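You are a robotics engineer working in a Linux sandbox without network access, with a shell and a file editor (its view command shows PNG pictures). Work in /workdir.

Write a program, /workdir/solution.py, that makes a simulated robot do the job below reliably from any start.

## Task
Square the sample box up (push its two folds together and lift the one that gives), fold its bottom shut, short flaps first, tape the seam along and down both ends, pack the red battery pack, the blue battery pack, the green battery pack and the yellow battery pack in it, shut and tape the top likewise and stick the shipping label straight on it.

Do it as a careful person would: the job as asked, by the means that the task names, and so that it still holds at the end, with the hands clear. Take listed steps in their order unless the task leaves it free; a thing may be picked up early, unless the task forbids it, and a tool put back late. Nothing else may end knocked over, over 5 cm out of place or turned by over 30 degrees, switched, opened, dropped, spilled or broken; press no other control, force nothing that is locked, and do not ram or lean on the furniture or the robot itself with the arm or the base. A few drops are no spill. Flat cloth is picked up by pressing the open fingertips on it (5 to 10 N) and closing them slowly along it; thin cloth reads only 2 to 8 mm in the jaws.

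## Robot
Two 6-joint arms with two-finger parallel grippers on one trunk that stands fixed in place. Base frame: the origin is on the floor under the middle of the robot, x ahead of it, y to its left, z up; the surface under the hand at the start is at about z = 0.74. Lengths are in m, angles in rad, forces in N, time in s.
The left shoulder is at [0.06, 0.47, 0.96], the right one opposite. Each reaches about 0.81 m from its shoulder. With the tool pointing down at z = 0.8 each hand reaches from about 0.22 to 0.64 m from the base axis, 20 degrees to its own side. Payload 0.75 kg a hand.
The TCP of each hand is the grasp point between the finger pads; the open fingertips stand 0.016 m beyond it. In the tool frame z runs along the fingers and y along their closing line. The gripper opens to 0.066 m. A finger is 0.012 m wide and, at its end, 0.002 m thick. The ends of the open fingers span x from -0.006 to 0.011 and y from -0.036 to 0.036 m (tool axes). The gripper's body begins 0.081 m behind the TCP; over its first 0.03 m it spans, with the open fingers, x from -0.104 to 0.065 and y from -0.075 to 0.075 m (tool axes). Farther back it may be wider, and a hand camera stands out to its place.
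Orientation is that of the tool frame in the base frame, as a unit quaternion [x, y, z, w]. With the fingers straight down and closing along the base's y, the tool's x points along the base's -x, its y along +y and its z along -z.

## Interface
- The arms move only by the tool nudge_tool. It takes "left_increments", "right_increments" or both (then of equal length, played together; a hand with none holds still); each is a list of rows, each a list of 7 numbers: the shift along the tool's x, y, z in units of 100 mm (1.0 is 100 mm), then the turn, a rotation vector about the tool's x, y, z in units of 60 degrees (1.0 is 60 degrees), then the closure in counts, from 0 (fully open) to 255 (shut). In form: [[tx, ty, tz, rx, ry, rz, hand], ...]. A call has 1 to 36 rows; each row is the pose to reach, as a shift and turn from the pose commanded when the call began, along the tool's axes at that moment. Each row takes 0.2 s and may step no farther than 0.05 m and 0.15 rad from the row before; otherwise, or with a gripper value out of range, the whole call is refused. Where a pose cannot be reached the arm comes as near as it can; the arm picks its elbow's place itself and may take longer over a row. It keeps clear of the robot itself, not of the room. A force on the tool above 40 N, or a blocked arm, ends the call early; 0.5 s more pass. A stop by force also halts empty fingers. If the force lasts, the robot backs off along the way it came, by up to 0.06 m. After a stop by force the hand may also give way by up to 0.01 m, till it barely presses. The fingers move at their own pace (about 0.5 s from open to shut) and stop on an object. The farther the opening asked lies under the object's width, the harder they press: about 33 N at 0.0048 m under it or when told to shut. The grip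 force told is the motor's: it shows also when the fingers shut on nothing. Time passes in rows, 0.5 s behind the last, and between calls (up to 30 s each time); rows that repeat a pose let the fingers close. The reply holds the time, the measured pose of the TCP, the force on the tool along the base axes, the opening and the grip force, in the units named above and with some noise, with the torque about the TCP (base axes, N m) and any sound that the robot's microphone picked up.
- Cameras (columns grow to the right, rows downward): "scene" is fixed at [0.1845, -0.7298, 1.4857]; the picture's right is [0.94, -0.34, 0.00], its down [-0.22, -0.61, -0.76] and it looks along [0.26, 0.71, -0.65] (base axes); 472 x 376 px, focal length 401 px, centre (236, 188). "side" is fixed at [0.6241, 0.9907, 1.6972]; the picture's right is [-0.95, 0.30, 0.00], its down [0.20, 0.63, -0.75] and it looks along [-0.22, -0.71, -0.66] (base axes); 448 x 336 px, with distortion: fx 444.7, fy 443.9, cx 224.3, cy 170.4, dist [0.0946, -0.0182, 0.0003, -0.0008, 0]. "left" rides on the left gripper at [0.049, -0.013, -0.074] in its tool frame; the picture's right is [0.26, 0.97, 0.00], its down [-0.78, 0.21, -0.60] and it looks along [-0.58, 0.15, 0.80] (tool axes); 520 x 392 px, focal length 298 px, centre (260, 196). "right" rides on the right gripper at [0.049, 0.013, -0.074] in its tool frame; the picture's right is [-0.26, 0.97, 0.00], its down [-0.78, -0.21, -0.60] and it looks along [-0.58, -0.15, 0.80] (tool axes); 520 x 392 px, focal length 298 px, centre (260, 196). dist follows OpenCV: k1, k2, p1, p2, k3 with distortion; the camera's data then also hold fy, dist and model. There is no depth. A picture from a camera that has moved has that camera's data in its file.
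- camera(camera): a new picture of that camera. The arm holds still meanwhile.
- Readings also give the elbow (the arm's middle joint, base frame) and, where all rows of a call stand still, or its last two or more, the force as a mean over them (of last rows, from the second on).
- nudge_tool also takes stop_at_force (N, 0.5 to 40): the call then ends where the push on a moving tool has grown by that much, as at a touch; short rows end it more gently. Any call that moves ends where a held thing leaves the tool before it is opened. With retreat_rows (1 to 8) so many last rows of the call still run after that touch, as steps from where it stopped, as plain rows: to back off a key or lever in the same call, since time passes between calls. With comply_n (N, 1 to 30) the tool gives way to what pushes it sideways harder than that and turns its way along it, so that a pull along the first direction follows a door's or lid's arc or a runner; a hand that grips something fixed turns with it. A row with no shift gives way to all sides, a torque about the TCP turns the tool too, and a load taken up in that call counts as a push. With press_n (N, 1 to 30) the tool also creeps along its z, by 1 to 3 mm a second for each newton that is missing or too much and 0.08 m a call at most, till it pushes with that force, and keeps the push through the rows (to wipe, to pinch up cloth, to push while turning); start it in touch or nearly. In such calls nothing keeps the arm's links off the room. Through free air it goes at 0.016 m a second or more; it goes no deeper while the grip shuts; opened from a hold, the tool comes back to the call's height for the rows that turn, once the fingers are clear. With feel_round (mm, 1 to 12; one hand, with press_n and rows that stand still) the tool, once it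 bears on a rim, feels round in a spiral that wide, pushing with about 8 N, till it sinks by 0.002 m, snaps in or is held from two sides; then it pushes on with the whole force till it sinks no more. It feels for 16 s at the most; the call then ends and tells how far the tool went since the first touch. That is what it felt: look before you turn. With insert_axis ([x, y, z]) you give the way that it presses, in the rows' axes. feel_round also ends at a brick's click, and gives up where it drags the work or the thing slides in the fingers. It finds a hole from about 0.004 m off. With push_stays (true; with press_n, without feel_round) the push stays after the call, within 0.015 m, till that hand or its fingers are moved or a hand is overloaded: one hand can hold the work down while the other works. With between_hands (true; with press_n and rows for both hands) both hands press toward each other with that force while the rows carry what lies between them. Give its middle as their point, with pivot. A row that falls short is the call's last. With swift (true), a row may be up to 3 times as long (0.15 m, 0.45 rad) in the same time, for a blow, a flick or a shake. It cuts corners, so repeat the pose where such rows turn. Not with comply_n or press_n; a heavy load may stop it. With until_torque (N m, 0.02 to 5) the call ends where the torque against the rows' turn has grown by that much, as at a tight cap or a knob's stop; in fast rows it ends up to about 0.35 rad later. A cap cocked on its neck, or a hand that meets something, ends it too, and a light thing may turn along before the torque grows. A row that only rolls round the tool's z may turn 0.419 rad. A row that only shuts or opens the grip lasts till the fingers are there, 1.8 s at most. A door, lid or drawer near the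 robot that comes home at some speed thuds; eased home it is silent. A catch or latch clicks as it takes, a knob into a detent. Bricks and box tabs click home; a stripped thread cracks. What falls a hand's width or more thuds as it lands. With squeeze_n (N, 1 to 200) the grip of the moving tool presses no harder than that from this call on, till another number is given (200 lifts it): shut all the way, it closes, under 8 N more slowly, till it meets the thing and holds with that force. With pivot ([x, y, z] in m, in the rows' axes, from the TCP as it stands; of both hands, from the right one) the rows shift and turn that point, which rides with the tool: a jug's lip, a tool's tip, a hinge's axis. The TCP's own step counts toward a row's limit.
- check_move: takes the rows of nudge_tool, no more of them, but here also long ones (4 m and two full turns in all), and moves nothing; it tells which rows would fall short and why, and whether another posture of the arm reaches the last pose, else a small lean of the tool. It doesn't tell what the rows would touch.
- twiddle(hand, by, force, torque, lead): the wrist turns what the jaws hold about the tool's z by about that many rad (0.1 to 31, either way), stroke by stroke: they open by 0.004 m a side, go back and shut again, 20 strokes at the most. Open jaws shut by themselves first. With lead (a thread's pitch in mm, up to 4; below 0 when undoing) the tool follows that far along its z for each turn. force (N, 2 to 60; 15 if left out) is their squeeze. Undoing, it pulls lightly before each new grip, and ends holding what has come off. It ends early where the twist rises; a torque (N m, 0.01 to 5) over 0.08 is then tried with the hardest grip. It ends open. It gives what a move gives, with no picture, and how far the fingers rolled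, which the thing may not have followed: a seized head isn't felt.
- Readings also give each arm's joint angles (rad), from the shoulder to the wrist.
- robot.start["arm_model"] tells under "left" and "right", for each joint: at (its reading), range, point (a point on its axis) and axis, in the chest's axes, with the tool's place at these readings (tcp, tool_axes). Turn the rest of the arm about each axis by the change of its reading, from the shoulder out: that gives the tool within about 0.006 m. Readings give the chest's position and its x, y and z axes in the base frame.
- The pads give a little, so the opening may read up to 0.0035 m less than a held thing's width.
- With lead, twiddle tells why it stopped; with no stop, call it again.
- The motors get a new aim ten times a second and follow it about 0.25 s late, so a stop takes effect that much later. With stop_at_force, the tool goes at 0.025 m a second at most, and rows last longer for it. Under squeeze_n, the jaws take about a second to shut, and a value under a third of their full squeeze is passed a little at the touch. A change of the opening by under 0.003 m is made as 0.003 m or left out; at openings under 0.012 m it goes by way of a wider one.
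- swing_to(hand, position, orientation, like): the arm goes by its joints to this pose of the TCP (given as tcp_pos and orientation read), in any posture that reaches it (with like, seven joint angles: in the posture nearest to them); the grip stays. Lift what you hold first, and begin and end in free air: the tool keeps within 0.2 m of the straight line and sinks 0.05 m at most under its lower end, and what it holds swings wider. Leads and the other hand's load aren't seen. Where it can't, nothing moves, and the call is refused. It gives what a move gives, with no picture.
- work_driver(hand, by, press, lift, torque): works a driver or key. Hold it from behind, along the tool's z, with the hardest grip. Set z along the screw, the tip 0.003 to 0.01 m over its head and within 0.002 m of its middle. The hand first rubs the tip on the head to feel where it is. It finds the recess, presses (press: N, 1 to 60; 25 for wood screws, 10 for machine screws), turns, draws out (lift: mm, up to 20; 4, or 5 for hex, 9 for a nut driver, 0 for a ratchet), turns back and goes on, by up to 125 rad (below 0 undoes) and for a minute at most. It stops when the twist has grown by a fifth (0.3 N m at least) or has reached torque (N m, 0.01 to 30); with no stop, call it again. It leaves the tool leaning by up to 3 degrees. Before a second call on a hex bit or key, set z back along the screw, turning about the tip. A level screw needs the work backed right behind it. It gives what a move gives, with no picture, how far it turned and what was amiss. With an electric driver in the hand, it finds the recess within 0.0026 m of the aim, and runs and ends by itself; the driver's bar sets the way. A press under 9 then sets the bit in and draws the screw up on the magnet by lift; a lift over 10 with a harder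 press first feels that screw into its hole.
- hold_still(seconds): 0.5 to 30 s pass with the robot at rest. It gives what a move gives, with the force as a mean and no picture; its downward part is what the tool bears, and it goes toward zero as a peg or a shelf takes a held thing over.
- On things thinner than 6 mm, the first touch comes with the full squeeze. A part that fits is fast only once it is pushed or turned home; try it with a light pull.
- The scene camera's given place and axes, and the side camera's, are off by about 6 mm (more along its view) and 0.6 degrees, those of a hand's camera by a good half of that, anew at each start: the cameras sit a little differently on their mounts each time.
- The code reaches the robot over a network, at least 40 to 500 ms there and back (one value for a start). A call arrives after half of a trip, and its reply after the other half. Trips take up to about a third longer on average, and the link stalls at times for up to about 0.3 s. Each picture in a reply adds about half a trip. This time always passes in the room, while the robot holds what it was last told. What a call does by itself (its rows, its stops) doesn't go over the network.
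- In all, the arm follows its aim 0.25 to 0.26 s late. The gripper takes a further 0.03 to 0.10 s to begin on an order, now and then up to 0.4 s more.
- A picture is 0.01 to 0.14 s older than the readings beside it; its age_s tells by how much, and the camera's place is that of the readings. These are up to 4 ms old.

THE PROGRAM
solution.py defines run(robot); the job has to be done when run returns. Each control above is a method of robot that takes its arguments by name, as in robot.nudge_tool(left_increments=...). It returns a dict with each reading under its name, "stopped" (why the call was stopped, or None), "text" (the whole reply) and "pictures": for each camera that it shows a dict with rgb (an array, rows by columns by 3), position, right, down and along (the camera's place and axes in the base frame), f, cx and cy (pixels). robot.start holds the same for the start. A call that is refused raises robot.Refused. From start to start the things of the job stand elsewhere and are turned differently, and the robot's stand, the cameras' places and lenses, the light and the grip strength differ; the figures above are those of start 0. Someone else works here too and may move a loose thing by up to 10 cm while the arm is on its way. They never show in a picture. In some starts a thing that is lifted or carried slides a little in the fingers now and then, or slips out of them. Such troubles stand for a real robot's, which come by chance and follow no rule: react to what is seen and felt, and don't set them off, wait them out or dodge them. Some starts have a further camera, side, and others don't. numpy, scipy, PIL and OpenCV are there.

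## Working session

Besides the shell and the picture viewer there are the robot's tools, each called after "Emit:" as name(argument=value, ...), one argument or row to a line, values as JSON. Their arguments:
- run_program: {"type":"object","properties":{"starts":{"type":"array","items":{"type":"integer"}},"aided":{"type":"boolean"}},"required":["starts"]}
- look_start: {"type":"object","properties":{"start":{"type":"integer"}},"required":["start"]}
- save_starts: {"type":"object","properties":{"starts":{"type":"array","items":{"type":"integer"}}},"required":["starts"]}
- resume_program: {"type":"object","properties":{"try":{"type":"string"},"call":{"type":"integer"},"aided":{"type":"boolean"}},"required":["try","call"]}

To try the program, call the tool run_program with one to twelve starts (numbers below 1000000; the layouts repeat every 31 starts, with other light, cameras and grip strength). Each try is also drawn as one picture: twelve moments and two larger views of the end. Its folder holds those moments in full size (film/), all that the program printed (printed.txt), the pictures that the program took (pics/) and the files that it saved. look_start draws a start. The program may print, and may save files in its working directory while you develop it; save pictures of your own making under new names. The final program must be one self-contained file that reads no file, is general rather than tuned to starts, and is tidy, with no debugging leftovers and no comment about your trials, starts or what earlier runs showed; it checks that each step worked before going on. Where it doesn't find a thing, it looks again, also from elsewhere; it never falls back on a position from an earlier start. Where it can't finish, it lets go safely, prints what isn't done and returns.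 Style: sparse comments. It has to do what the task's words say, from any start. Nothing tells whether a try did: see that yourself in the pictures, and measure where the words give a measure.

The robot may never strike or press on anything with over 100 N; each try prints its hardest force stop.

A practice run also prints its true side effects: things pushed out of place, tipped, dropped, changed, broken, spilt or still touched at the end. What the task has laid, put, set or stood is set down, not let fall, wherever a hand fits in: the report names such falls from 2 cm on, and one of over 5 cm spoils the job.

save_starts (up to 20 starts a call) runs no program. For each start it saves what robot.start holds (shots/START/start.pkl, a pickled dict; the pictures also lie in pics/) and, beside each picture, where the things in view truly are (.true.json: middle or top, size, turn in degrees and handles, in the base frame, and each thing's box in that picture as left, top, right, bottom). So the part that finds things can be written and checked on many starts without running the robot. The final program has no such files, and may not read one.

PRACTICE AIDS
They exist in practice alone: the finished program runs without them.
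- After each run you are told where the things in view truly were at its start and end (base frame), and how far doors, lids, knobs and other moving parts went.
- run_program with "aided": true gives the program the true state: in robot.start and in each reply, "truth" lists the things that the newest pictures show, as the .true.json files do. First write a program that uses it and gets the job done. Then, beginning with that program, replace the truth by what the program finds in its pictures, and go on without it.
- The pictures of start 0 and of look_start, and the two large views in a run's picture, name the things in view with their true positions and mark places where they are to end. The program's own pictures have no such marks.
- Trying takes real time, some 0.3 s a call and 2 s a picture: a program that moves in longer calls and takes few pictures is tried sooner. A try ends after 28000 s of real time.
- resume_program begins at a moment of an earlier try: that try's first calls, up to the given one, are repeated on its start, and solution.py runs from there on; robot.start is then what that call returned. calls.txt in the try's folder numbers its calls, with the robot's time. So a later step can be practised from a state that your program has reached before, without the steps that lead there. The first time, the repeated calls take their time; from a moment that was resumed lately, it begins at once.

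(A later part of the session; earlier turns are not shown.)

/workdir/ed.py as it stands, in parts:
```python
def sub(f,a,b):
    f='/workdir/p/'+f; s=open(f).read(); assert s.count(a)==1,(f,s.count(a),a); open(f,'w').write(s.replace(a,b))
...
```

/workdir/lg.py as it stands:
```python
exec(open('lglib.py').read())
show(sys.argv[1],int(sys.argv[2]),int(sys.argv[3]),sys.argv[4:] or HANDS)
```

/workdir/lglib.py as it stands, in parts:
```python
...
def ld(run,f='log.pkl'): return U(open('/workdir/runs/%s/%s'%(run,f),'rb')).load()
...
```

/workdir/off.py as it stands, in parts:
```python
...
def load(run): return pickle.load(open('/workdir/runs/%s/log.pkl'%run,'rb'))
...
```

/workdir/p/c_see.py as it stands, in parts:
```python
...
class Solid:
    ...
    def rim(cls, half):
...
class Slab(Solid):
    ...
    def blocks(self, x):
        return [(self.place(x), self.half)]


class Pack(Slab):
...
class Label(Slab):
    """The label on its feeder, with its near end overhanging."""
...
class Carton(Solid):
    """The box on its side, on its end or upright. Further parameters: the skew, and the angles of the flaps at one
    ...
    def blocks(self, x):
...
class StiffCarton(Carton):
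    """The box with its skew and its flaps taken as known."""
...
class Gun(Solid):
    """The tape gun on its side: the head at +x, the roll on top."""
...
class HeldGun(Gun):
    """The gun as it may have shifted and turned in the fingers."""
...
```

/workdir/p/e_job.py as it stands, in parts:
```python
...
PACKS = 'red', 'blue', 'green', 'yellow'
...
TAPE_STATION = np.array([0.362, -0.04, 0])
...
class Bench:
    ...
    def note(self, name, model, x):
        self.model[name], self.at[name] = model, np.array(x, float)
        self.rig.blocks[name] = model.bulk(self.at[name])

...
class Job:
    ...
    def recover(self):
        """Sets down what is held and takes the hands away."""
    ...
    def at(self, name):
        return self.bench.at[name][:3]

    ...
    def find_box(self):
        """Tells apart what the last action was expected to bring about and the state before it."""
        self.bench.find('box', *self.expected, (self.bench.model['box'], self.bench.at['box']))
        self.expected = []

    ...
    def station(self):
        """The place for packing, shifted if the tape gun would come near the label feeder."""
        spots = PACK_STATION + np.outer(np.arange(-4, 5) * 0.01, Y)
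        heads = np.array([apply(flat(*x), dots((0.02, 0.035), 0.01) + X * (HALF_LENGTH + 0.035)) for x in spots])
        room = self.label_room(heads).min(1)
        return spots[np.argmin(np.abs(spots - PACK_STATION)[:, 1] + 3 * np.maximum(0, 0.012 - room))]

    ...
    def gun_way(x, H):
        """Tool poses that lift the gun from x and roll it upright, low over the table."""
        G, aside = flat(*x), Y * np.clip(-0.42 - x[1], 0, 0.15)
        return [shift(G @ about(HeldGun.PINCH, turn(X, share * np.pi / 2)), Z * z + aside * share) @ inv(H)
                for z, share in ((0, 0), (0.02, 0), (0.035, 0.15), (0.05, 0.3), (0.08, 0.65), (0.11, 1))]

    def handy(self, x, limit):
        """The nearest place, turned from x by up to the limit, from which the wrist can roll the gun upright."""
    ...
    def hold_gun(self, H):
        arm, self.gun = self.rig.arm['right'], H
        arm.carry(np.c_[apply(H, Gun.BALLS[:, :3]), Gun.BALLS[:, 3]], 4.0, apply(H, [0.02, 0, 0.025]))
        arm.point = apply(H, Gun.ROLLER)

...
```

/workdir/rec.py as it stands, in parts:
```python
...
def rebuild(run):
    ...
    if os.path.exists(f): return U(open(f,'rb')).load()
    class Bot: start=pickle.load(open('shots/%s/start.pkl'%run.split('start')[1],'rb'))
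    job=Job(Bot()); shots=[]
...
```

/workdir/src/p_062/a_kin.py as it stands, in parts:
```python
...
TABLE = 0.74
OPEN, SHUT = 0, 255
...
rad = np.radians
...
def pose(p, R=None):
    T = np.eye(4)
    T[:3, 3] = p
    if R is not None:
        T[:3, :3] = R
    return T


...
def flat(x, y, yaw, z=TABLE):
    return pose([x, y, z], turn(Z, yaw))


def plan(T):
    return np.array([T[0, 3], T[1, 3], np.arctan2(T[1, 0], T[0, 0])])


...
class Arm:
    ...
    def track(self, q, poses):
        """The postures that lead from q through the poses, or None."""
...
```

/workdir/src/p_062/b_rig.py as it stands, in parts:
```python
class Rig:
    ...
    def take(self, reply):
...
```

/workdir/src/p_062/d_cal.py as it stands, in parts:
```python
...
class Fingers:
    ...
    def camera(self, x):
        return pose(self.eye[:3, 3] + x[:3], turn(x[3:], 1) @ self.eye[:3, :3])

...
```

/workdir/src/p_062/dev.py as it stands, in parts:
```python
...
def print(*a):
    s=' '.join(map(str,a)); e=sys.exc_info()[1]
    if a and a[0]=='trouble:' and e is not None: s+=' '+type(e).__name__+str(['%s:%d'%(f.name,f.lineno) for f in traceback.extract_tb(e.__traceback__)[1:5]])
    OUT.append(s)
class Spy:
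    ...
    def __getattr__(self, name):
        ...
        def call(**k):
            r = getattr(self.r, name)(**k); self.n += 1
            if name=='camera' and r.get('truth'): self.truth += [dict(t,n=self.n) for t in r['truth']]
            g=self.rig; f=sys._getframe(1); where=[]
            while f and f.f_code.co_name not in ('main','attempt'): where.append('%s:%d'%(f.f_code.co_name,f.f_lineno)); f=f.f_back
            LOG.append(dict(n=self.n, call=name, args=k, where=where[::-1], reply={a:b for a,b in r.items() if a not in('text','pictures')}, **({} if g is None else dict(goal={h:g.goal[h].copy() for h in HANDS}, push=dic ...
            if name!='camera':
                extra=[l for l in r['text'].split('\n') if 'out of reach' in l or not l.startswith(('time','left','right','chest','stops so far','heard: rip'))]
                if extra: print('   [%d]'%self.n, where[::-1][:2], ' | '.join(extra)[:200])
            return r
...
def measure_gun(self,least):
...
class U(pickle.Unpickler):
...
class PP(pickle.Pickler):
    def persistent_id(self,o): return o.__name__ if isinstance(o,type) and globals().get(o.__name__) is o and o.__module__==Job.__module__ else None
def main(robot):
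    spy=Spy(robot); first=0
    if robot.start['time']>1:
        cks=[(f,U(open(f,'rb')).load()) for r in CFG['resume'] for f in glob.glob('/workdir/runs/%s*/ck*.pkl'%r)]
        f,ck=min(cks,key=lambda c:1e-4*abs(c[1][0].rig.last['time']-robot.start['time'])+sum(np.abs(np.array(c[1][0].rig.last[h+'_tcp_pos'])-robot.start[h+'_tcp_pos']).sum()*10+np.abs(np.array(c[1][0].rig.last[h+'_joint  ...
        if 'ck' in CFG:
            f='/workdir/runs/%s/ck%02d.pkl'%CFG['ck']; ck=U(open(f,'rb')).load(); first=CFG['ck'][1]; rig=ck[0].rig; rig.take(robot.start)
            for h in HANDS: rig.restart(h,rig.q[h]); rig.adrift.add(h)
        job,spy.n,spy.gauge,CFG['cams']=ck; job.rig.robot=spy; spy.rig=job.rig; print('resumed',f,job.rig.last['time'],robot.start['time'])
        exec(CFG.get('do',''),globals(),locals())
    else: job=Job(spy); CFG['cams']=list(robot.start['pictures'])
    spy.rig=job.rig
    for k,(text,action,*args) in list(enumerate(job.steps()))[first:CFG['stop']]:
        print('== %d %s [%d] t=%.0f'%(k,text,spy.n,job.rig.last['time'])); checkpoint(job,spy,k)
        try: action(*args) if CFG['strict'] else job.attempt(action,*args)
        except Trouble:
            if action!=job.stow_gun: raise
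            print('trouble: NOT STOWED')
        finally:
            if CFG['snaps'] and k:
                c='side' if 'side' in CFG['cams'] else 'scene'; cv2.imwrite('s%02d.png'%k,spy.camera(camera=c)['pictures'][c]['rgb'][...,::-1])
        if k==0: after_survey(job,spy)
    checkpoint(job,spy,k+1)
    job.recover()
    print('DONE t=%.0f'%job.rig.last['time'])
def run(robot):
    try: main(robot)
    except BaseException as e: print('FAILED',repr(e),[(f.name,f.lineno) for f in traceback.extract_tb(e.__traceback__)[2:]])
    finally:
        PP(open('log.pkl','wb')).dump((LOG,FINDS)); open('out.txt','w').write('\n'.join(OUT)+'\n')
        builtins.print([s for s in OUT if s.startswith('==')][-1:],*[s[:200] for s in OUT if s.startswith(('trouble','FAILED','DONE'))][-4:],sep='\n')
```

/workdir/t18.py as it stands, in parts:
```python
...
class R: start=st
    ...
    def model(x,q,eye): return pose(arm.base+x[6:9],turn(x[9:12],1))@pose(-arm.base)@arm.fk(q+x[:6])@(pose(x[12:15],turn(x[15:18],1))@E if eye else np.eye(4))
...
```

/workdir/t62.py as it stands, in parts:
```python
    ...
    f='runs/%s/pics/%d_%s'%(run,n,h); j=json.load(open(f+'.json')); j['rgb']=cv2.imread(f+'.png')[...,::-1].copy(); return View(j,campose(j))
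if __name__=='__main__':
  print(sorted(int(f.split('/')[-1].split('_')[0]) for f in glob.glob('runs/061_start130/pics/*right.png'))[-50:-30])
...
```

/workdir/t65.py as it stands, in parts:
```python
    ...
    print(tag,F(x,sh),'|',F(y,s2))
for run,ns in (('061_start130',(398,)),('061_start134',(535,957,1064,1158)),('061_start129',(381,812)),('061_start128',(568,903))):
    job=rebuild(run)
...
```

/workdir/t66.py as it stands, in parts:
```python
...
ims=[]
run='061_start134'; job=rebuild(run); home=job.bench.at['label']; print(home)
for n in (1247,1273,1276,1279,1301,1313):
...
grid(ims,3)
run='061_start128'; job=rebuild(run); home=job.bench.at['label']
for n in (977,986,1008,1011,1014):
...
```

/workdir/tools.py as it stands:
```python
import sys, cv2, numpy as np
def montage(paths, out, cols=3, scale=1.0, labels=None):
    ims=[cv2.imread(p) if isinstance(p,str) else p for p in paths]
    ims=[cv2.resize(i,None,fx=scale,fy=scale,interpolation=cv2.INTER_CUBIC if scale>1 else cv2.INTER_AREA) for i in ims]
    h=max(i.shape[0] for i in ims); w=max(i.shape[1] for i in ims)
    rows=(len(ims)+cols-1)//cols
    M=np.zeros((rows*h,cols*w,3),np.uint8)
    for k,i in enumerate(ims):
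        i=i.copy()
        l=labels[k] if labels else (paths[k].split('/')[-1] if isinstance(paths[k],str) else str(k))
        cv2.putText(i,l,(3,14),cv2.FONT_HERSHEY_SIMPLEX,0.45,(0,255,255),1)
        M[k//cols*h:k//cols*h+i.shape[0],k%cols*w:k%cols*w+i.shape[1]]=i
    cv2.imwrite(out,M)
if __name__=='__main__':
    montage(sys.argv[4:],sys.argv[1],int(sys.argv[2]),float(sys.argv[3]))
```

```bash
cd /workdir; python3 - <<'E'
from ed import *
sub('dev.py',"""        if 'ck' in CFG:
            f='/workdir/runs/%s/ck%02d.pkl'%CFG['ck']; ck=U(open(f,'rb')).load(); first=CFG['ck'][1]; rig=ck[0].rig; rig.take(robot.start)
""","""        if 'ck' in CFG or len(ck)>4:
            if len(ck)>4: CFG.update(ck[4]); ck=ck[:4]
            else: f='/workdir/runs/%s/ck%02d.pkl'%CFG['ck']; ck=U(open(f,'rb')).load(); first=CFG['ck'][1]
            rig=ck[0].rig; rig.take(robot.start)
""")
sub('dev.py',"def main(robot):","""def sync(job,spy):
    T=spy.camera(camera='scene')['truth']
    if 'side' in CFG['cams']: T=T+spy.camera(camera='side')['truth']
    P={tuple(np.round(t['centre'],2)):t for t in T if t['name']=='battery pack'}
    for name in PACKS: job.rig.blocks[name]=[]
    for name,t in zip(PACKS,P.values()): job.bench.note(name,Pack(name,t['centre'][2]-TABLE+0.01),np.r_[t['centre'][:2],rad(t['yaw']),0])
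def main(robot):""")
E
cat > mkck.py <<'E'
exec(open('rec.py').read())
def make(run,k,t,cfg,edit):
    job=rebuild(run); st=pickle.load(open('shots/%s/start.pkl'%run.split('start')[1],'rb'))
    job.rig.last={a:b for a,b in st.items() if a!='pictures'}; job.rig.last['time']=t
    for a,b in dict(gun=None,label_home=None,label_goal=None).items(): setattr(job,a,b)
    job.gun_home=job.at('gun').copy(); edit(job)
    PP(open('runs/%s/ck%02d.pkl'%(run,k),'wb')).dump((job,0,np.eye(4),list(st['pictures']),cfg))
def packed(job,x=None):
    job.bench.note('box',StiffCarton('upright',90),np.r_[job.station() if x is None else x,0,0,[np.pi/2]*4]); job.packed=list(PACKS)
    for n in PACKS: job.rig.blocks[n]=[]
def labelled(job,x=None):
    packed(job,x); b=job.bench; job.label_home=b.at['label']; job.rig.blocks['feeder']=job.rig.blocks['label'][1:]
    job.label_goal=g=flat(*job.at('box'),job.rim()[0][2]+Carton.BOARD/2)@pose(0.02*X); b.note('label',Label(g[2,3]-TABLE),np.r_[plan(g),0])
def slid(job):
    job.bench.note('box',Carton('upright'),np.r_[TAPE_STATION,0,0,rad([50,50,90,90])]); job.berth=TAPE_STATION
    x,q=job.handy(job.at('gun'),9); print(x,job.at('gun')); job.bench.note('gun',Gun(),np.r_[x,0]); job.gun_handled=True
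    job.gun_rest=job.rig.arm['right'].track(q,job.gun_way(x,HeldGun.GRIPPED))[-1]; job.hold_gun(HeldGun.GRIPPED); job.rig.blocks['gun']=[]; job.rig.grip['right']=SHUT
def dropped(job): packed(job); job.gun_handled=True
if __name__=='__main__':
    make('061_start128',22,2016,dict(do="job.recover(); job.find_box()"),labelled)
    make('061_start134',22,3018,dict(do="job.recover(); job.find_box()"),lambda j:labelled(j,[0.385,0.004,rad(4)]))
    make('061_start129',21,1756,dict(do="job.recover(); job.find_box()"),dropped)
    make('061_start130',9,757,dict(do="sync(job,spy); job.measure_gun(0); job.recover(); job.find_box()",stop=11),slid)
E
python3 mkck.py; ./mk.sh "CFG.update(fix=False,strict=False,resume=['061_start'])"
```

```text
[ 0.4351 -0.601   0.1873] [ 0.4351 -0.601   0.1873]
```

```bash
cd /workdir; sed -i "s|job.rig.last={a:b for a,b in st.items() if a!='pictures'}|job.rig.last={a:b for a,b in pickle.load(open('shots/128/start.pkl','rb')).items() if a!='pictures'}|" mkck.py; python3 mkck.py
```

```text
[ 0.4351 -0.601   0.1873] [ 0.4351 -0.601   0.1873]
```

Emit:
resume_program(
  try="061_start130",
  call=349,
  aided=true,
)

```text
start 130: the program ran to its end; ended at 1033 s after 135 calls; force stops 0; side effects: none; picture: runs/063_start130/film.png
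truly, at the start (base frame, m): sample box middle [0.4, -0.166, 0.742], turned -93.0 degrees; battery pack middle [0.352, -0.003, 0.75], turned -9.0 degrees; sample box inside top [0.36, -0.164, 0.818], turned -93.0 degrees; battery pack middle [0.31, 0.143, 0.75], turned 118.0 degrees; battery pack middle [0.593, -0.112, 0.75], turned 71.0 degrees; battery pack middle [0.455, 0.087, 0.75], turned -164.0 degrees; shipping label middle [0.606, 0.028, 0.815], turned -83.0 degrees; sample box left bottom flap middle [0.322, -0.127, 0.748], turned to 0.0 degrees (shut 90.0, open 0.0); sample box front bottom flap middle [0.316, -0.162, 0.742], turned to 0.0 degrees (shut 90.0, open 0.0); sample box left wall middle [0.401, -0.131, 0.748], turned to 2.0 degrees (shut 90.0, open 0.0); sample box left top flap middle [0.481, -0.135, 0.748], turned to 0.0 degrees (shut 90.0, open 0.0); sample box back bottom flap middle [0.309, -0.312, 0.751], turned to 0.0 degrees (shut 90.0, open 0.0); sample box front top flap middle [0.484, -0.17, 0.742], turned to 0.0 degrees (shut 90.0, open 0.0); sample box back wall middle [0.393, -0.316, 0.751], turned to 178.0 degrees (shut 90.0, open 0.0); sample box right bottom flap middle [0.312, -0.347, 0.744], turned to -0.0 degrees (shut 90.0, open 0.0); sample box right wall middle [0.391, -0.351, 0.744], turned to 2.0 degrees (shut 90.0, open 0.0)
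truly, at the end (base frame, m): sample box middle [0.357, -0.115, 0.861], turned 0.0 degrees; battery pack middle [0.58, -0.262, 0.75], turned -90.0 degrees; sample box inside top [0.357, -0.038, 0.901], turned 0.0 degrees; battery pack middle [0.312, 0.259, 0.77], turned 180.0 degrees; battery pack middle [0.591, -0.372, 0.75], turned 30.0 degrees; battery pack middle [0.313, 0.258, 0.75], turned 180.0 degrees; shipping label middle [0.606, 0.028, 0.815], turned -83.0 degrees; sample box front bottom flap middle [0.357, -0.077, 0.907], turned to 90.3 degrees (shut 90.0, open 0.0); sample box left bottom flap middle [0.286, -0.04, 0.903], turned to 90.9 degrees (shut 90.0, open 0.0); sample box right bottom flap middle [0.434, -0.037, 0.903], turned to 90.2 degrees (shut 90.0, open 0.0); sample box back wall middle [0.363, 0.038, 0.861], turned to 92.5 degrees (shut 90.0, open 0.0); sample box left wall middle [0.248, -0.038, 0.861], turned to 87.5 degrees (shut 90.0, open 0.0); sample box front top flap middle [0.357, -0.115, 0.778], turned to -0.1 degrees (shut 90.0, open 0.0); red tape gun middle [0.442, -0.602, 0.769], turned 10.0 degrees; sample box back bottom flap middle [0.363, 0.0, 0.907], turned to 90.3 degrees (shut 90.0, open 0.0); clipboard middle [0.5, 0.225, 0.746], turned -88.0 degrees
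truly, parts that move: sample box left bottom flap turns from 90 (shut) to 0 (open) degrees: 0 at the start, 0 to 153.5 on the way, 90.9 at the end; sample box front bottom flap turns from 90 (shut) to 0 (open) degrees: 0 at the start, -1.7 to 90.3 on the way, 90.3 at the end; sample box left wall turns from 90 (shut) to 0 (open) degrees: 2 at the start, 2 to 135 on the way, 87.5 at the end; sample box left top flap turns from 90 (shut) to 0 (open) degrees: 0 at the start, 0 to 0 on the way, 0 at the end; sample box back bottom flap turns from 90 (shut) to 0 (open) degrees: 0 at the start, 0 to 90.3 on the way, 90.3 at the end; sample box front top flap turns from 90 (shut) to 0 (open) degrees: 0 at the start, -0.2 to 3.9 on the way, -0.1 at the end; sample box back wall turns from 90 (shut) to 0 (open) degrees: 178 at the start, 45 to 178 on the way, 92.5 at the end; sample box right bottom flap turns from 90 (shut) to 0 (open) degrees: -0 at the start, -0 to 152.9 on the way, 90.2 at the end
['== 10 put the tape gun back [125] t=1010']
DONE t=1033
```

```bash
cd /workdir; cut -c1-220 runs/063_start130/out.txt
```

```text
resumed /workdir/runs/061_start130/ck09.pkl 757.5 757.5
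  [4] in hand: roller [  2.9   1.1 -45.3] turn [0.1 5.2 0.5] true: centre [-1.  2.  2.] handle [-1.  2.  5.] share 0.40 [ 2. -1.] False
  [14] in hand: roller [0. 0. 0.] turn [0. 0. 0.] true: centre [0. 1. 2.] handle [1. 3. 5.] share 0.69 [-0. -0.] False
  [28] box k=0 looks=1 share 0.58 at 360.7 -40.5 -0.4 1.9 2.3 50.1 48.5 90.3 89.2 | err -0.3 2.0 -0.2 1.1 -0.5 1.9 0.7 0.1 -1.8
== 9 tape the bottom [28] t=813
  [32] gun k=0 looks=1 share 0.90 at 435.6 -599.9 10.3 0.5 | err 0.6 1.1 0.3 0.5
  [41] near gun True share 0.66 moved -0.8 -0.3 -0.2 -0.0
  [52] in hand: roller [ -1.1  -0.2 -13.3] turn [0.1 3.9 0.1] true: centre [ 0.  2. -1.] handle [1. 2. 1.] share 0.64 [-1. -1.] True
  [56] near box True share 0.51 moved 0.1 0.1 0.3 -0.3
  [65] in hand: roller [ 0.  0. -0.] turn [0. 0. 0.] true: centre [ 0.  1. -1.] handle [1. 3. 1.] share 0.62 [ 0. -0.] True
   [97] ['tape:2135', 'lay_strip:2208'] heard: snap
  [103] in hand: roller [ 0.  0. -0.] turn [0. 0. 0.] true: centre [ 3.  2. -1.] handle [2. 3. 1.] share 0.68 [ 2. -0.] True
  [118] box k=0 looks=1 share 0.52 at 359.8 -37.2 -0.3 0.3 2.3 90.0 90.0 90.0 90.0 | err -0.1 1.3 -0.1 -0.4 0.3 -0.3 -0.3 -0.2 -0.9
== 10 put the tape gun back [125] t=1010
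  [128] gun k=0 looks=1 share 0.86 at 443.4 -599.9 11.7 -1.0 | err 1.4 2.1 1.7 -1.0
DONE t=1033
```

Emit:
resume_program(
  try="061_start129",
  call=804,
  aided=true,
)

```text
start 129: the simulator could not run this start; take another
```

```bash
cd /workdir; ls runs | tail -3
```

```text
061_start134
063_start130
064_start129
```

Emit:
resume_program(
  try="061_start128",
  call=935,
  aided=true,
)

```text
start 128: the program ran to its end; ended at 2104 s after 44 calls; force stops 0; side effects: none; picture: runs/065_start128/film.png
truly, at the start (base frame, m): sample box middle [0.355, -0.174, 0.742], turned -64.0 degrees; battery pack middle [0.302, 0.03, 0.75], turned 76.0 degrees; sample box inside top [0.32, -0.191, 0.818], turned -64.0 degrees; battery pack middle [0.311, 0.222, 0.75], turned 86.0 degrees; battery pack middle [0.433, 0.02, 0.75], turned -46.0 degrees; battery pack middle [0.504, 0.126, 0.75], turned -6.0 degrees; shipping label middle [0.613, 0.048, 0.815], turned -90.0 degrees; sample box left wall middle [0.34, -0.142, 0.748], turned to 2.0 degrees (shut 90.0, open 0.0); sample box left bottom flap middle [0.268, -0.177, 0.748], turned to 0.0 degrees (shut 90.0, open 0.0); sample box left top flap middle [0.412, -0.107, 0.748], turned to 0.0 degrees (shut 90.0, open 0.0); sample box front bottom flap middle [0.28, -0.211, 0.742], turned to 0.0 degrees (shut 90.0, open 0.0); sample box front top flap middle [0.431, -0.137, 0.742], turned to 0.0 degrees (shut 90.0, open 0.0); sample box back wall middle [0.421, -0.308, 0.751], turned to 178.0 degrees (shut 90.0, open 0.0); sample box back bottom flap middle [0.346, -0.345, 0.751], turned to 0.0 degrees (shut 90.0, open 0.0); sample box back top flap middle [0.497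, -0.272, 0.751], turned to 0.0 degrees (shut 90.0, open 0.0); clipboard middle [0.5, 0.275, 0.746], turned -88.0 degrees
truly, at the end (base frame, m): sample box middle [0.363, -0.104, 0.787], turned -179.0 degrees; shipping label middle [0.387, 0.001, 0.835], turned -89.0 degrees; sample box front top flap middle [0.363, -0.066, 0.833], turned to 90.3 degrees (shut 90.0, open 0.0); clipboard middle [0.5, 0.275, 0.746], turned -88.0 degrees
truly, parts that move: sample box left wall turns from 90 (shut) to 0 (open) degrees: 2 at the start, 2 to 135 on the way, 87.5 at the end; sample box left bottom flap turns from 90 (shut) to 0 (open) degrees: 0 at the start, 0 to 153.4 on the way, 89.7 at the end; sample box left top flap turns from 90 (shut) to 0 (open) degrees: 0 at the start, 0 to 153.2 on the way, 91 at the end; sample box front bottom flap turns from 90 (shut) to 0 (open) degrees: 0 at the start, -1.7 to 90.3 on the way, 90 at the end; sample box front top flap turns from 90 (shut) to 0 (open) degrees: 0 at the start, -84.5 to 90.4 on the way, 90.3 at the end; sample box back wall turns from 90 (shut) to 0 (open) degrees: 178 at the start, 45 to 178 on the way, 92.5 at the end; sample box back bottom flap turns from 90 (shut) to 0 (open) degrees: 0 at the start, 0 to 90.4 on the way, 90 at the end; sample box back top flap turns from 90 (shut) to 0 (open) degrees: 0 at the start, -87.9 to 90.3 on the way, 90.3 at the end
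['== 22 stick the label on [14] t=2040']
DONE t=2104
```

```bash
cd /workdir; cut -c1-220 runs/065_start128/out.txt; ls -la runs/064_start129 runs/064_start129/*/ | head -40; tail -5 runs/064_start129/calls.txt; cat runs/064_start129/printed.txt | cut -c1-200; uptime; ps aux --sort=-%cpu | head -5 | cut -c1-160
```

```text
resumed /workdir/runs/061_start128/ck22.pkl 2016.5 2016.5
  [14] box k=0 looks=1 share 0.50 at 366.0 -22.4 1.4 -0.7 -0.0 90.0 90.0 90.0 90.0 | err 7.4 5.2 0.4 -0.7 2.4 -0.3 -0.3 -1.0 0.0
== 22 stick the label on [14] t=2040
  [17] label k=0 looks=1 share 1.00 at 391.1 3.9 1.4 1.5 | err 4.1 3.9 0.4 0.9
  [37] label k=0 looks=1 share 0.96 at 390.2 6.6 1.5 0.8 | err 3.2 5.6 0.5 0.1
DONE t=2104
runs/064_start129:
total 3900
drwxr-xr-x   4 agent agent    4096 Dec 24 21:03 .
drwxr-xr-x 127 agent agent    4096 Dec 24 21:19 ..
drwxr-xr-x   2 agent agent   12288 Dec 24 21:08 .link
-rw-r--r--   1 agent agent 1795445 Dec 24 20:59 ck21.pkl
-rw-r--r--   1 agent agent 1794864 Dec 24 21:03 ck22.pkl
drwxr-xr-x   2 agent agent    4096 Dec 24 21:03 pics
-rw-r--r--   1 agent agent       0 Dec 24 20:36 printed.txt
-rw-r--r--   1 agent agent  237899 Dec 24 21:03 s21.png
-rw-r--r--   1 agent agent  128298 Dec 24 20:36 solution.py

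runs/064_start129/pics/:
total 4828
drwxr-xr-x 2 agent agent   4096 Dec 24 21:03 .
drwxr-xr-x 4 agent agent   4096 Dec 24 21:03 ..
-rw-r--r-- 1 agent agent    199 Jan  1  1970 878_left.json
-rw-r--r-- 1 agent agent 281803 Jan  1  1970 878_left.png
-rw-r--r-- 1 agent agent    198 Jan  1  1970 881_right.json
-rw-r--r-- 1 agent agent 315910 Jan  1  1970 881_right.png
-rw-r--r-- 1 agent agent    199 Jan  1  1970 884_right.json
-rw-r--r-- 1 agent agent 317025 Jan  1  1970 884_right.png
-rw-r--r-- 1 agent agent    201 Jan  1  1970 887_right.json
-rw-r--r-- 1 agent agent 323513 Jan  1  1970 887_right.png
-rw-r--r-- 1 agent agent    200 Jan  1  1970 890_right.json
-rw-r--r-- 1 agent agent 316996 Jan  1  1970 890_right.png
-rw-r--r-- 1 agent agent    203 Jan  1  1970 907_right.json
-rw-r--r-- 1 agent agent 317771 Jan  1  1970 907_right.png
-rw-r--r-- 1 agent agent    200 Jan  1  1970 910_right.json
-rw-r--r-- 1 agent agent 316447 Jan  1  1970 910_right.png
-rw-r--r-- 1 agent agent    202 Jan  1  1970 913_right.json
-rw-r--r-- 1 agent agent 321660 Jan  1  1970 913_right.png
-rw-r--r-- 1 agent agent    197 Jan  1  1970 916_right.json
-rw-r--r-- 1 agent agent 317398 Jan  1  1970 916_right.png
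-rw-r--r-- 1 agent agent    200 Jan  1  1970 933_right.json
-rw-r--r-- 1 agent agent 316928 Jan  1  1970 933_right.png
-rw-r--r-- 1 agent agent    199 Jan  1  1970 936_right.json
-rw-r--r-- 1 agent agent 314418 Jan  1  1970 936_right.png
-rw-r--r-- 1 agent agent    203 Jan  1  1970 952_right.json
-rw-r--r-- 1 agent agent 311924 Jan  1  1970 952_right.png
 21:57:26 up 15:49,  0 users,  load average: 0.01, 0.01, 0.00
USER       PID %CPU %MEM    VSZ   RSS TTY      STAT START   TIME COMMAND
root         1  0.5  0.3  69204 16092 ?        S<Ll 06:08   5:05 /process_api --firecracker-init --addr 0.0.0.0:2024 --max-ws-buffer-size 32768 --block-local-co
root        51  0.3  0.0      0     0 ?        S    06:08   3:04 [kswapd0]
root     20630  0.2  0.0      0     0 ?        I    21:53   0:00 [kdamond.0]tail: cannot open 'runs/064_start129/calls.txt' for reading: No such file or directory
```

```bash
cd /workdir; ls runs/064_start129/pics | grep png | tr '\n' ' '; ls -la runs/064_start129/.link | tail -5; python3 - <<'E'
exec(open('lglib.py').read())
j,n,*_=ld('064_start129','ck22.pkl'); print(n,j.rig.last['time'],j.bench.at['gun'],j.gun_home,type(j.bench.model['gun']))
E
```

```text
878_left.png 881_right.png 884_right.png 887_right.png 890_right.png 907_right.png 910_right.png 913_right.png 916_right.png 933_right.png 936_right.png 952_right.png 967_right.png 968_side.png 971_left.png 978_left.png -rw-r--r-- 1 agent agent   180 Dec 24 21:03 call97
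-rw-r--r-- 1 agent agent    62 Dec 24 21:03 call98
-rw-r--r-- 1 agent agent    61 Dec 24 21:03 call99
-rw-r--r-- 1 agent agent     6 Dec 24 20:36 pid
-rw-r--r-- 1 agent agent     0 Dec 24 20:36 up
99 2023.1 [ 0.4707 -0.4518 -0.0449 -0.0001] [ 0.4712 -0.4526 -0.0391] <class '__main__.Gun'>
```

View /workdir/runs/064_start129/s21.png

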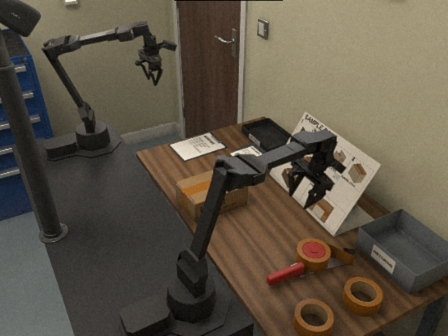

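```bash
cd /workdir/runs/064_start129; ls -lt --time-style=full-iso pics | head -5 | cut -c30-; cd /workdir; python3 tools.py v/a.png 2 1 runs/064_start129/pics/971_left.png runs/064_start129/pics/978_left.png
```

```text
99 1970-01-01 00:00:00.000000000 +0000 878_left.json
03 1970-01-01 00:00:00.000000000 +0000 878_left.png
98 1970-01-01 00:00:00.000000000 +0000 881_right.json
10 1970-01-01 00:00:00.000000000 +0000 881_right.png
```

View /workdir/v/a.png

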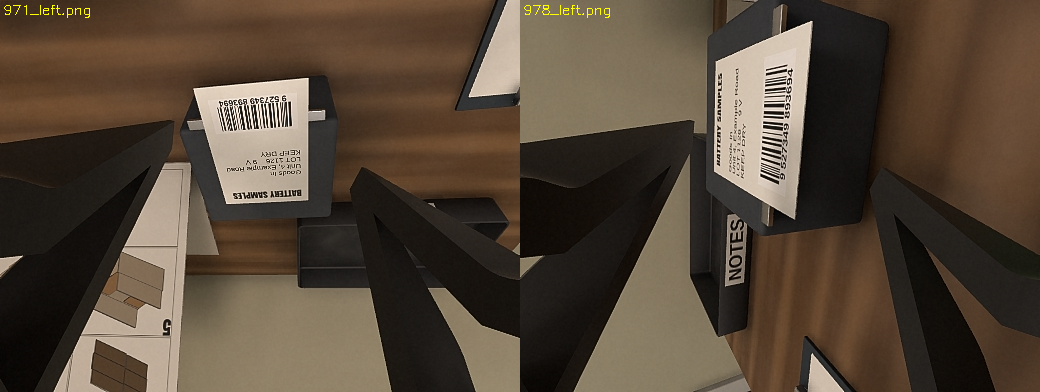

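```bash
cd /workdir; grep -c . solution.py; tail -1 solution.py
```

```text
2169
CFG.update(fix=False,strict=False,resume=['061_start'])
```

Emit:
resume_program(
  try="061_start134",
  call=1195,
  aided=true,
)

```text
start 134: the program ran to its end; ended at 3290 s after 121 calls; force stops 1, the hardest at 44 N; side effects: none; picture: runs/066_start134/film.png
truly, at the start (base frame, m): battery pack middle [0.319, -0.06, 0.75], turned -1.0 degrees; sample box inside top [0.486, -0.254, 0.818], turned -112.0 degrees; battery pack middle [0.294, 0.108, 0.75], turned -94.0 degrees; battery pack middle [0.473, -0.075, 0.75], turned 0.0 degrees; battery pack middle [0.415, 0.043, 0.75], turned -175.0 degrees; shipping label middle [0.6, -0.054, 0.815], turned -77.0 degrees; sample box back wall middle [0.467, -0.408, 0.751], turned to 178.0 degrees (shut 90.0, open 0.0); sample box back bottom flap middle [0.389, -0.377, 0.751], turned to 0.0 degrees (shut 90.0, open 0.0); clipboard middle [0.5, 0.175, 0.746], turned -88.0 degrees; sample box right wall middle [0.454, -0.441, 0.744], turned to 2.0 degrees (shut 90.0, open 0.0); sample box front bottom flap middle [0.445, -0.238, 0.742], turned to 0.0 degrees (shut 90.0, open 0.0); sample box right bottom flap middle [0.38, -0.411, 0.744], turned to -0.0 degrees (shut 90.0, open 0.0); sample box left wall middle [0.536, -0.236, 0.748], turned to 2.0 degrees (shut 90.0, open 0.0); sample box back top flap middle [0.545, -0.439, 0.751], turned to 0.0 degrees (shut 90.0, open 0.0); sample box left bottom flap middle [0.462, -0.206, 0.748], turned to 0.0 degrees (shut 90.0, open 0.0); sample box right top flap middle [0.528, -0.47, 0.744], turned to -0.0 degrees (shut 90.0, open 0.0)
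truly, at the end (base frame, m): sample box middle [0.385, -0.068, 0.787], turned -175.0 degrees; shipping label middle [0.556, -0.058, 0.792], turned -77.0 degrees; sample box back top flap middle [0.369, 0.046, 0.833], turned to 90.3 degrees (shut 90.0, open 0.0); sample box back wall middle [0.366, 0.084, 0.787], turned to 92.1 degrees (shut 90.0, open 0.0)
truly, parts that move: sample box back wall turns from 90 (shut) to 0 (open) degrees: 178 at the start, 45 to 178 on the way, 92.1 at the end; sample box back bottom flap turns from 90 (shut) to 0 (open) degrees: 0 at the start, 0 to 90.4 on the way, 90 at the end; sample box right wall turns from 90 (shut) to 0 (open) degrees: 2 at the start, 2 to 135 on the way, 87.9 at the end; sample box front bottom flap turns from 90 (shut) to 0 (open) degrees: 0 at the start, -1.7 to 90.4 on the way, 90 at the end; sample box right bottom flap turns from 90 (shut) to 0 (open) degrees: -0 at the start, -0 to 153.2 on the way, 89.7 at the end; sample box left wall turns from 90 (shut) to 0 (open) degrees: 2 at the start, 2 to 135 on the way, 87.9 at the end; sample box back top flap turns from 90 (shut) to 0 (open) degrees: 0 at the start, -89.9 to 90.3 on the way, 90.3 at the end; sample box left bottom flap turns from 90 (shut) to 0 (open) degrees: 0 at the start, 0 to 153.6 on the way, 89.7 at the end
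['== 22 stick the label on [14] t=3042']
trouble: the label is out of reach Trouble['stick_label:2267', 'lay_label:2289']
trouble: the label is out of reach Trouble['stick_label:2267', 'lay_label:2289']
trouble: the label is out of reach Trouble['stick_label:2267', 'lay_label:2289']
FAILED Trouble('all attempts have failed') [('attempt', 1300)]
```

```bash
cd /workdir; cut -c1-260 runs/066_start134/out.txt; python3 lg.py 066_start134 14 45 | cut -c1-220
```

```text
resumed /workdir/runs/061_start134/ck22.pkl 3018.1 3018.1
  [14] box k=0 looks=1 share 0.45 at 373.4 7.4 5.1 -1.6 -0.0 90.0 90.0 90.0 90.0 | err -2.1 -0.8 -0.2 -1.6 1.8 -0.3 -0.3 -0.1 -0.5
== 22 stick the label on [14] t=3042
  [21] label k=2 looks=2 share 0.92 at 548.9 -59.5 13.5 -19.8 66.0 | err -7.1 -1.5 0.5 3.0 0.0
  [24] label k=0 looks=1 share 0.90 at 548.7 -59.1 13.4 -20.5 66.1 | err -7.3 -1.1 0.4 2.2 0.0
trouble: the label is out of reach Trouble['stick_label:2267', 'lay_label:2289']
  [36] box k=0 looks=1 share 0.46 at 372.9 7.1 5.3 -1.2 -0.1 90.0 90.0 90.0 90.0 | err -2.6 -1.1 -0.1 -1.2 1.7 -0.3 -0.3 -0.1 -0.5
  [39] label k=0 looks=1 share 0.96 at 550.4 -62.2 12.9 -19.1 66.3 | err -5.6 -4.2 -0.1 3.7 0.0
  [42] label k=0 looks=1 share 0.96 at 550.4 -61.8 13.0 -19.8 66.1 | err -5.6 -3.8 0.0 3.0 0.0
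trouble: the label is out of reach Trouble['stick_label:2267', 'lay_label:2289']
  [54] box k=0 looks=1 share 0.42 at 370.6 6.8 5.5 -1.2 -0.2 90.0 90.0 90.0 90.0 | err -4.9 -1.4 0.2 -1.2 1.6 -0.3 -0.3 -0.1 -0.5
  [57] label k=0 looks=1 share 0.98 at 550.0 -62.6 12.8 -19.2 66.3 | err -6.0 -4.6 -0.2 3.6 0.0
  [60] label k=0 looks=1 share 0.96 at 550.6 -61.6 13.2 -20.4 66.0 | err -5.4 -3.6 0.2 2.4 0.0
trouble: the label is out of reach Trouble['stick_label:2267', 'lay_label:2289']
  [72] box k=0 looks=1 share 0.41 at 370.9 6.9 5.5 -1.2 -0.3 90.0 90.0 90.0 90.0 | err -4.6 -1.3 0.2 -1.2 1.5 -0.3 -0.3 -0.1 -0.5
  [75] label k=0 looks=1 share 0.96 at 550.4 -62.3 13.0 -19.7 66.1 | err -5.6 -4.3 -0.0 3.1 0.0
  [78] label k=0 looks=1 share 0.98 at 550.6 -62.2 13.0 -19.8 66.1 | err -5.4 -4.2 0.0 3.0 0.0
trouble: the label is out of reach Trouble['stick_label:2267', 'lay_label:2289']
  [90] box k=0 looks=1 share 0.44 at 371.0 6.8 5.6 -1.3 -0.4 90.0 90.0 90.0 90.0 | err -4.5 -1.4 0.2 -1.3 1.4 -0.3 -0.3 -0.1 -0.5
  [93] label k=0 looks=1 share 0.98 at 550.3 -62.3 12.9 -19.3 66.2 | err -5.7 -4.3 -0.1 3.5 0.0
  [96] label k=0 looks=1 share 0.98 at 550.2 -62.6 12.8 -18.7 66.3 | err -5.8 -4.6 -0.2 4.0 0.0
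trouble: the label is out of reach Trouble['stick_label:2267', 'lay_label:2289']
  [108] box k=0 looks=1 share 0.44 at 371.1 6.9 5.6 -1.2 -0.6 90.0 90.0 90.0 90.0 | err -4.4 -1.3 0.3 -1.2 1.3 -0.3 -0.3 -0.1 -0.5
  [111] label k=0 looks=1 share 0.96 at 550.5 -61.8 13.0 -19.9 66.1 | err -5.5 -3.8 0.0 2.9 0.0
  [114] label k=0 looks=1 share 0.98 at 550.1 -62.4 12.9 -19.3 66.2 | err -5.9 -4.4 -0.1 3.5 0.0
trouble: the label is out of reach Trouble['stick_label:2267', 'lay_label:2289']
FAILED Trouble('all attempts have failed') [('attempt', 1300)]
15 stick_label:2264,find_label:2280 | l at [348 72 941] miss [0 2 -2] rot [0 0 0] push [0 0 0] F [-2 2 -1] w 65.9  right wall 88
16 stick_label:2264,find_label:2280 | l at [349 71 940] miss [1 1 -2] rot [0 0 0] push [0 0 0] F [-2 2 -1] w 65.9  right wall 88
18 stick_label:2264,find_label:2280 | l at [303 376 1096] miss [-3 -1 -1] rot [0 0 0] push [0 0 0] F [1 -2 1] w 65.9  right wall 88
19 stick_label:2264,find_label:2280 | r at [464 -81 952] miss [1 0 -1] rot [0 0 0] push [0 0 0] F [-3 -4 -1] w 65.9  
20 stick_label:2264,find_label:2280 | r at [465 -81 952] miss [1 0 0] rot [0 0 0] push [0 0 0] F [-3 -3 -2] w 65.9  
22 stick_label:2267,lay_label:2286 | r at [463 -73 923] miss [2 1 -2] rot [0 0 0] push [0 0 0] F [0 0 1] w 65.9  
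23 stick_label:2267,lay_label:2286 | r at [462 -73 922] miss [2 1 -3] rot [0 0 0] push [0 0 0] F [0 0 1] w 65.9  
25 recover:1307,lift:1319 | l at [303 381 1196] miss [1 0 -1] rot [0 0 0] push [0 0 0] F [1 -1 -2] w 65.9  
26 recover:1307,lift:1319 | r at [452 -77 1024] miss [0 0 -1] rot [0 0 0] push [0 0 0] F [3 4 1] w 65.9  
27 recover:1312,park:485 | l at [306 378 1100] miss [0 0 3] rot [0 0 0] push [0 0 0] F [0 0 1] w 65.9  
28 recover:1312,park:485 | r at [304 -377 1098] miss [2 1 0] rot [0 0 0] push [0 0 0] F [2 1 0] w 65.9  
29 recover:1312,park:485 | l at [306 377 1098] miss [0 0 1] rot [0 0 0] push [0 0 0] F [1 1 2] w 65.9  
30 recover:1312,park:485 | r at [303 -378 1098] miss [1 0 -1] rot [0 0 0] push [0 0 0] F [1 0 0] w 65.9  
31 find_box:1635,find:2423 | l at [262 130 999] miss [-2 -1 1] rot [0 -1 0] push [0 0 0] F [-1 0 1] w 65.9  right wall 88
32 find_box:1635,find:2423 | l at [263 130 999] miss [-1 -2 1] rot [-1 -1 0] push [0 0 0] F [0 1 0] w 65.9  right wall 88
34 find_box:1635,find:2423 | r at [371 -162 998] miss [1 0 -2] rot [0 0 0] push [0 0 0] F [-2 -2 -1] w 65.9  right wall 88
35 find_box:1635,find:2423 | r at [371 -161 998] miss [1 1 -2] rot [0 0 0] push [0 0 0] F [-2 -2 -1] w 65.9  right wall 88
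37 stick_label:2264,find_label:2280 | r at [516 -146 923] miss [-1 -3 -2] rot [-1 0 0] push [0 0 0] F [-4 -3 -1] w 65.9  right wall 88
38 stick_label:2264,find_label:2280 | r at [517 -145 924] miss [0 -2 -1] rot [0 0 0] push [0 0 0] F [-4 -2 -1] w 65.9  right wall 88
40 stick_label:2267,lay_label:2286 | r at [519 -146 924] miss [0 0 -1] rot [0 0 0] push [0 0 0] F [-2 -2 -1] w 65.9  right wall 88
41 stick_label:2267,lay_label:2286 | r at [519 -147 924] miss [0 -1 -1] rot [0 0 0] push [0 0 0] F [-2 -1 -1] w 65.9  right wall 88
43 recover:1307,lift:1319 | l at [260 137 1097] miss [0 -2 -1] rot [0 0 0] push [0 0 0] F [-1 -1 -1] w 65.9  
44 recover:1307,lift:1319 | r at [514 -156 1022] miss [-3 -2 -3] rot [-1 1 0] push [0 0 0] F [3 2 1] w 65.9  
45 recover:1312,park:485 | l at [305 375 1097] miss [-1 -2 0] rot [0 0 0] push [0 0 0] F [2 -1 3] w 65.9  
```

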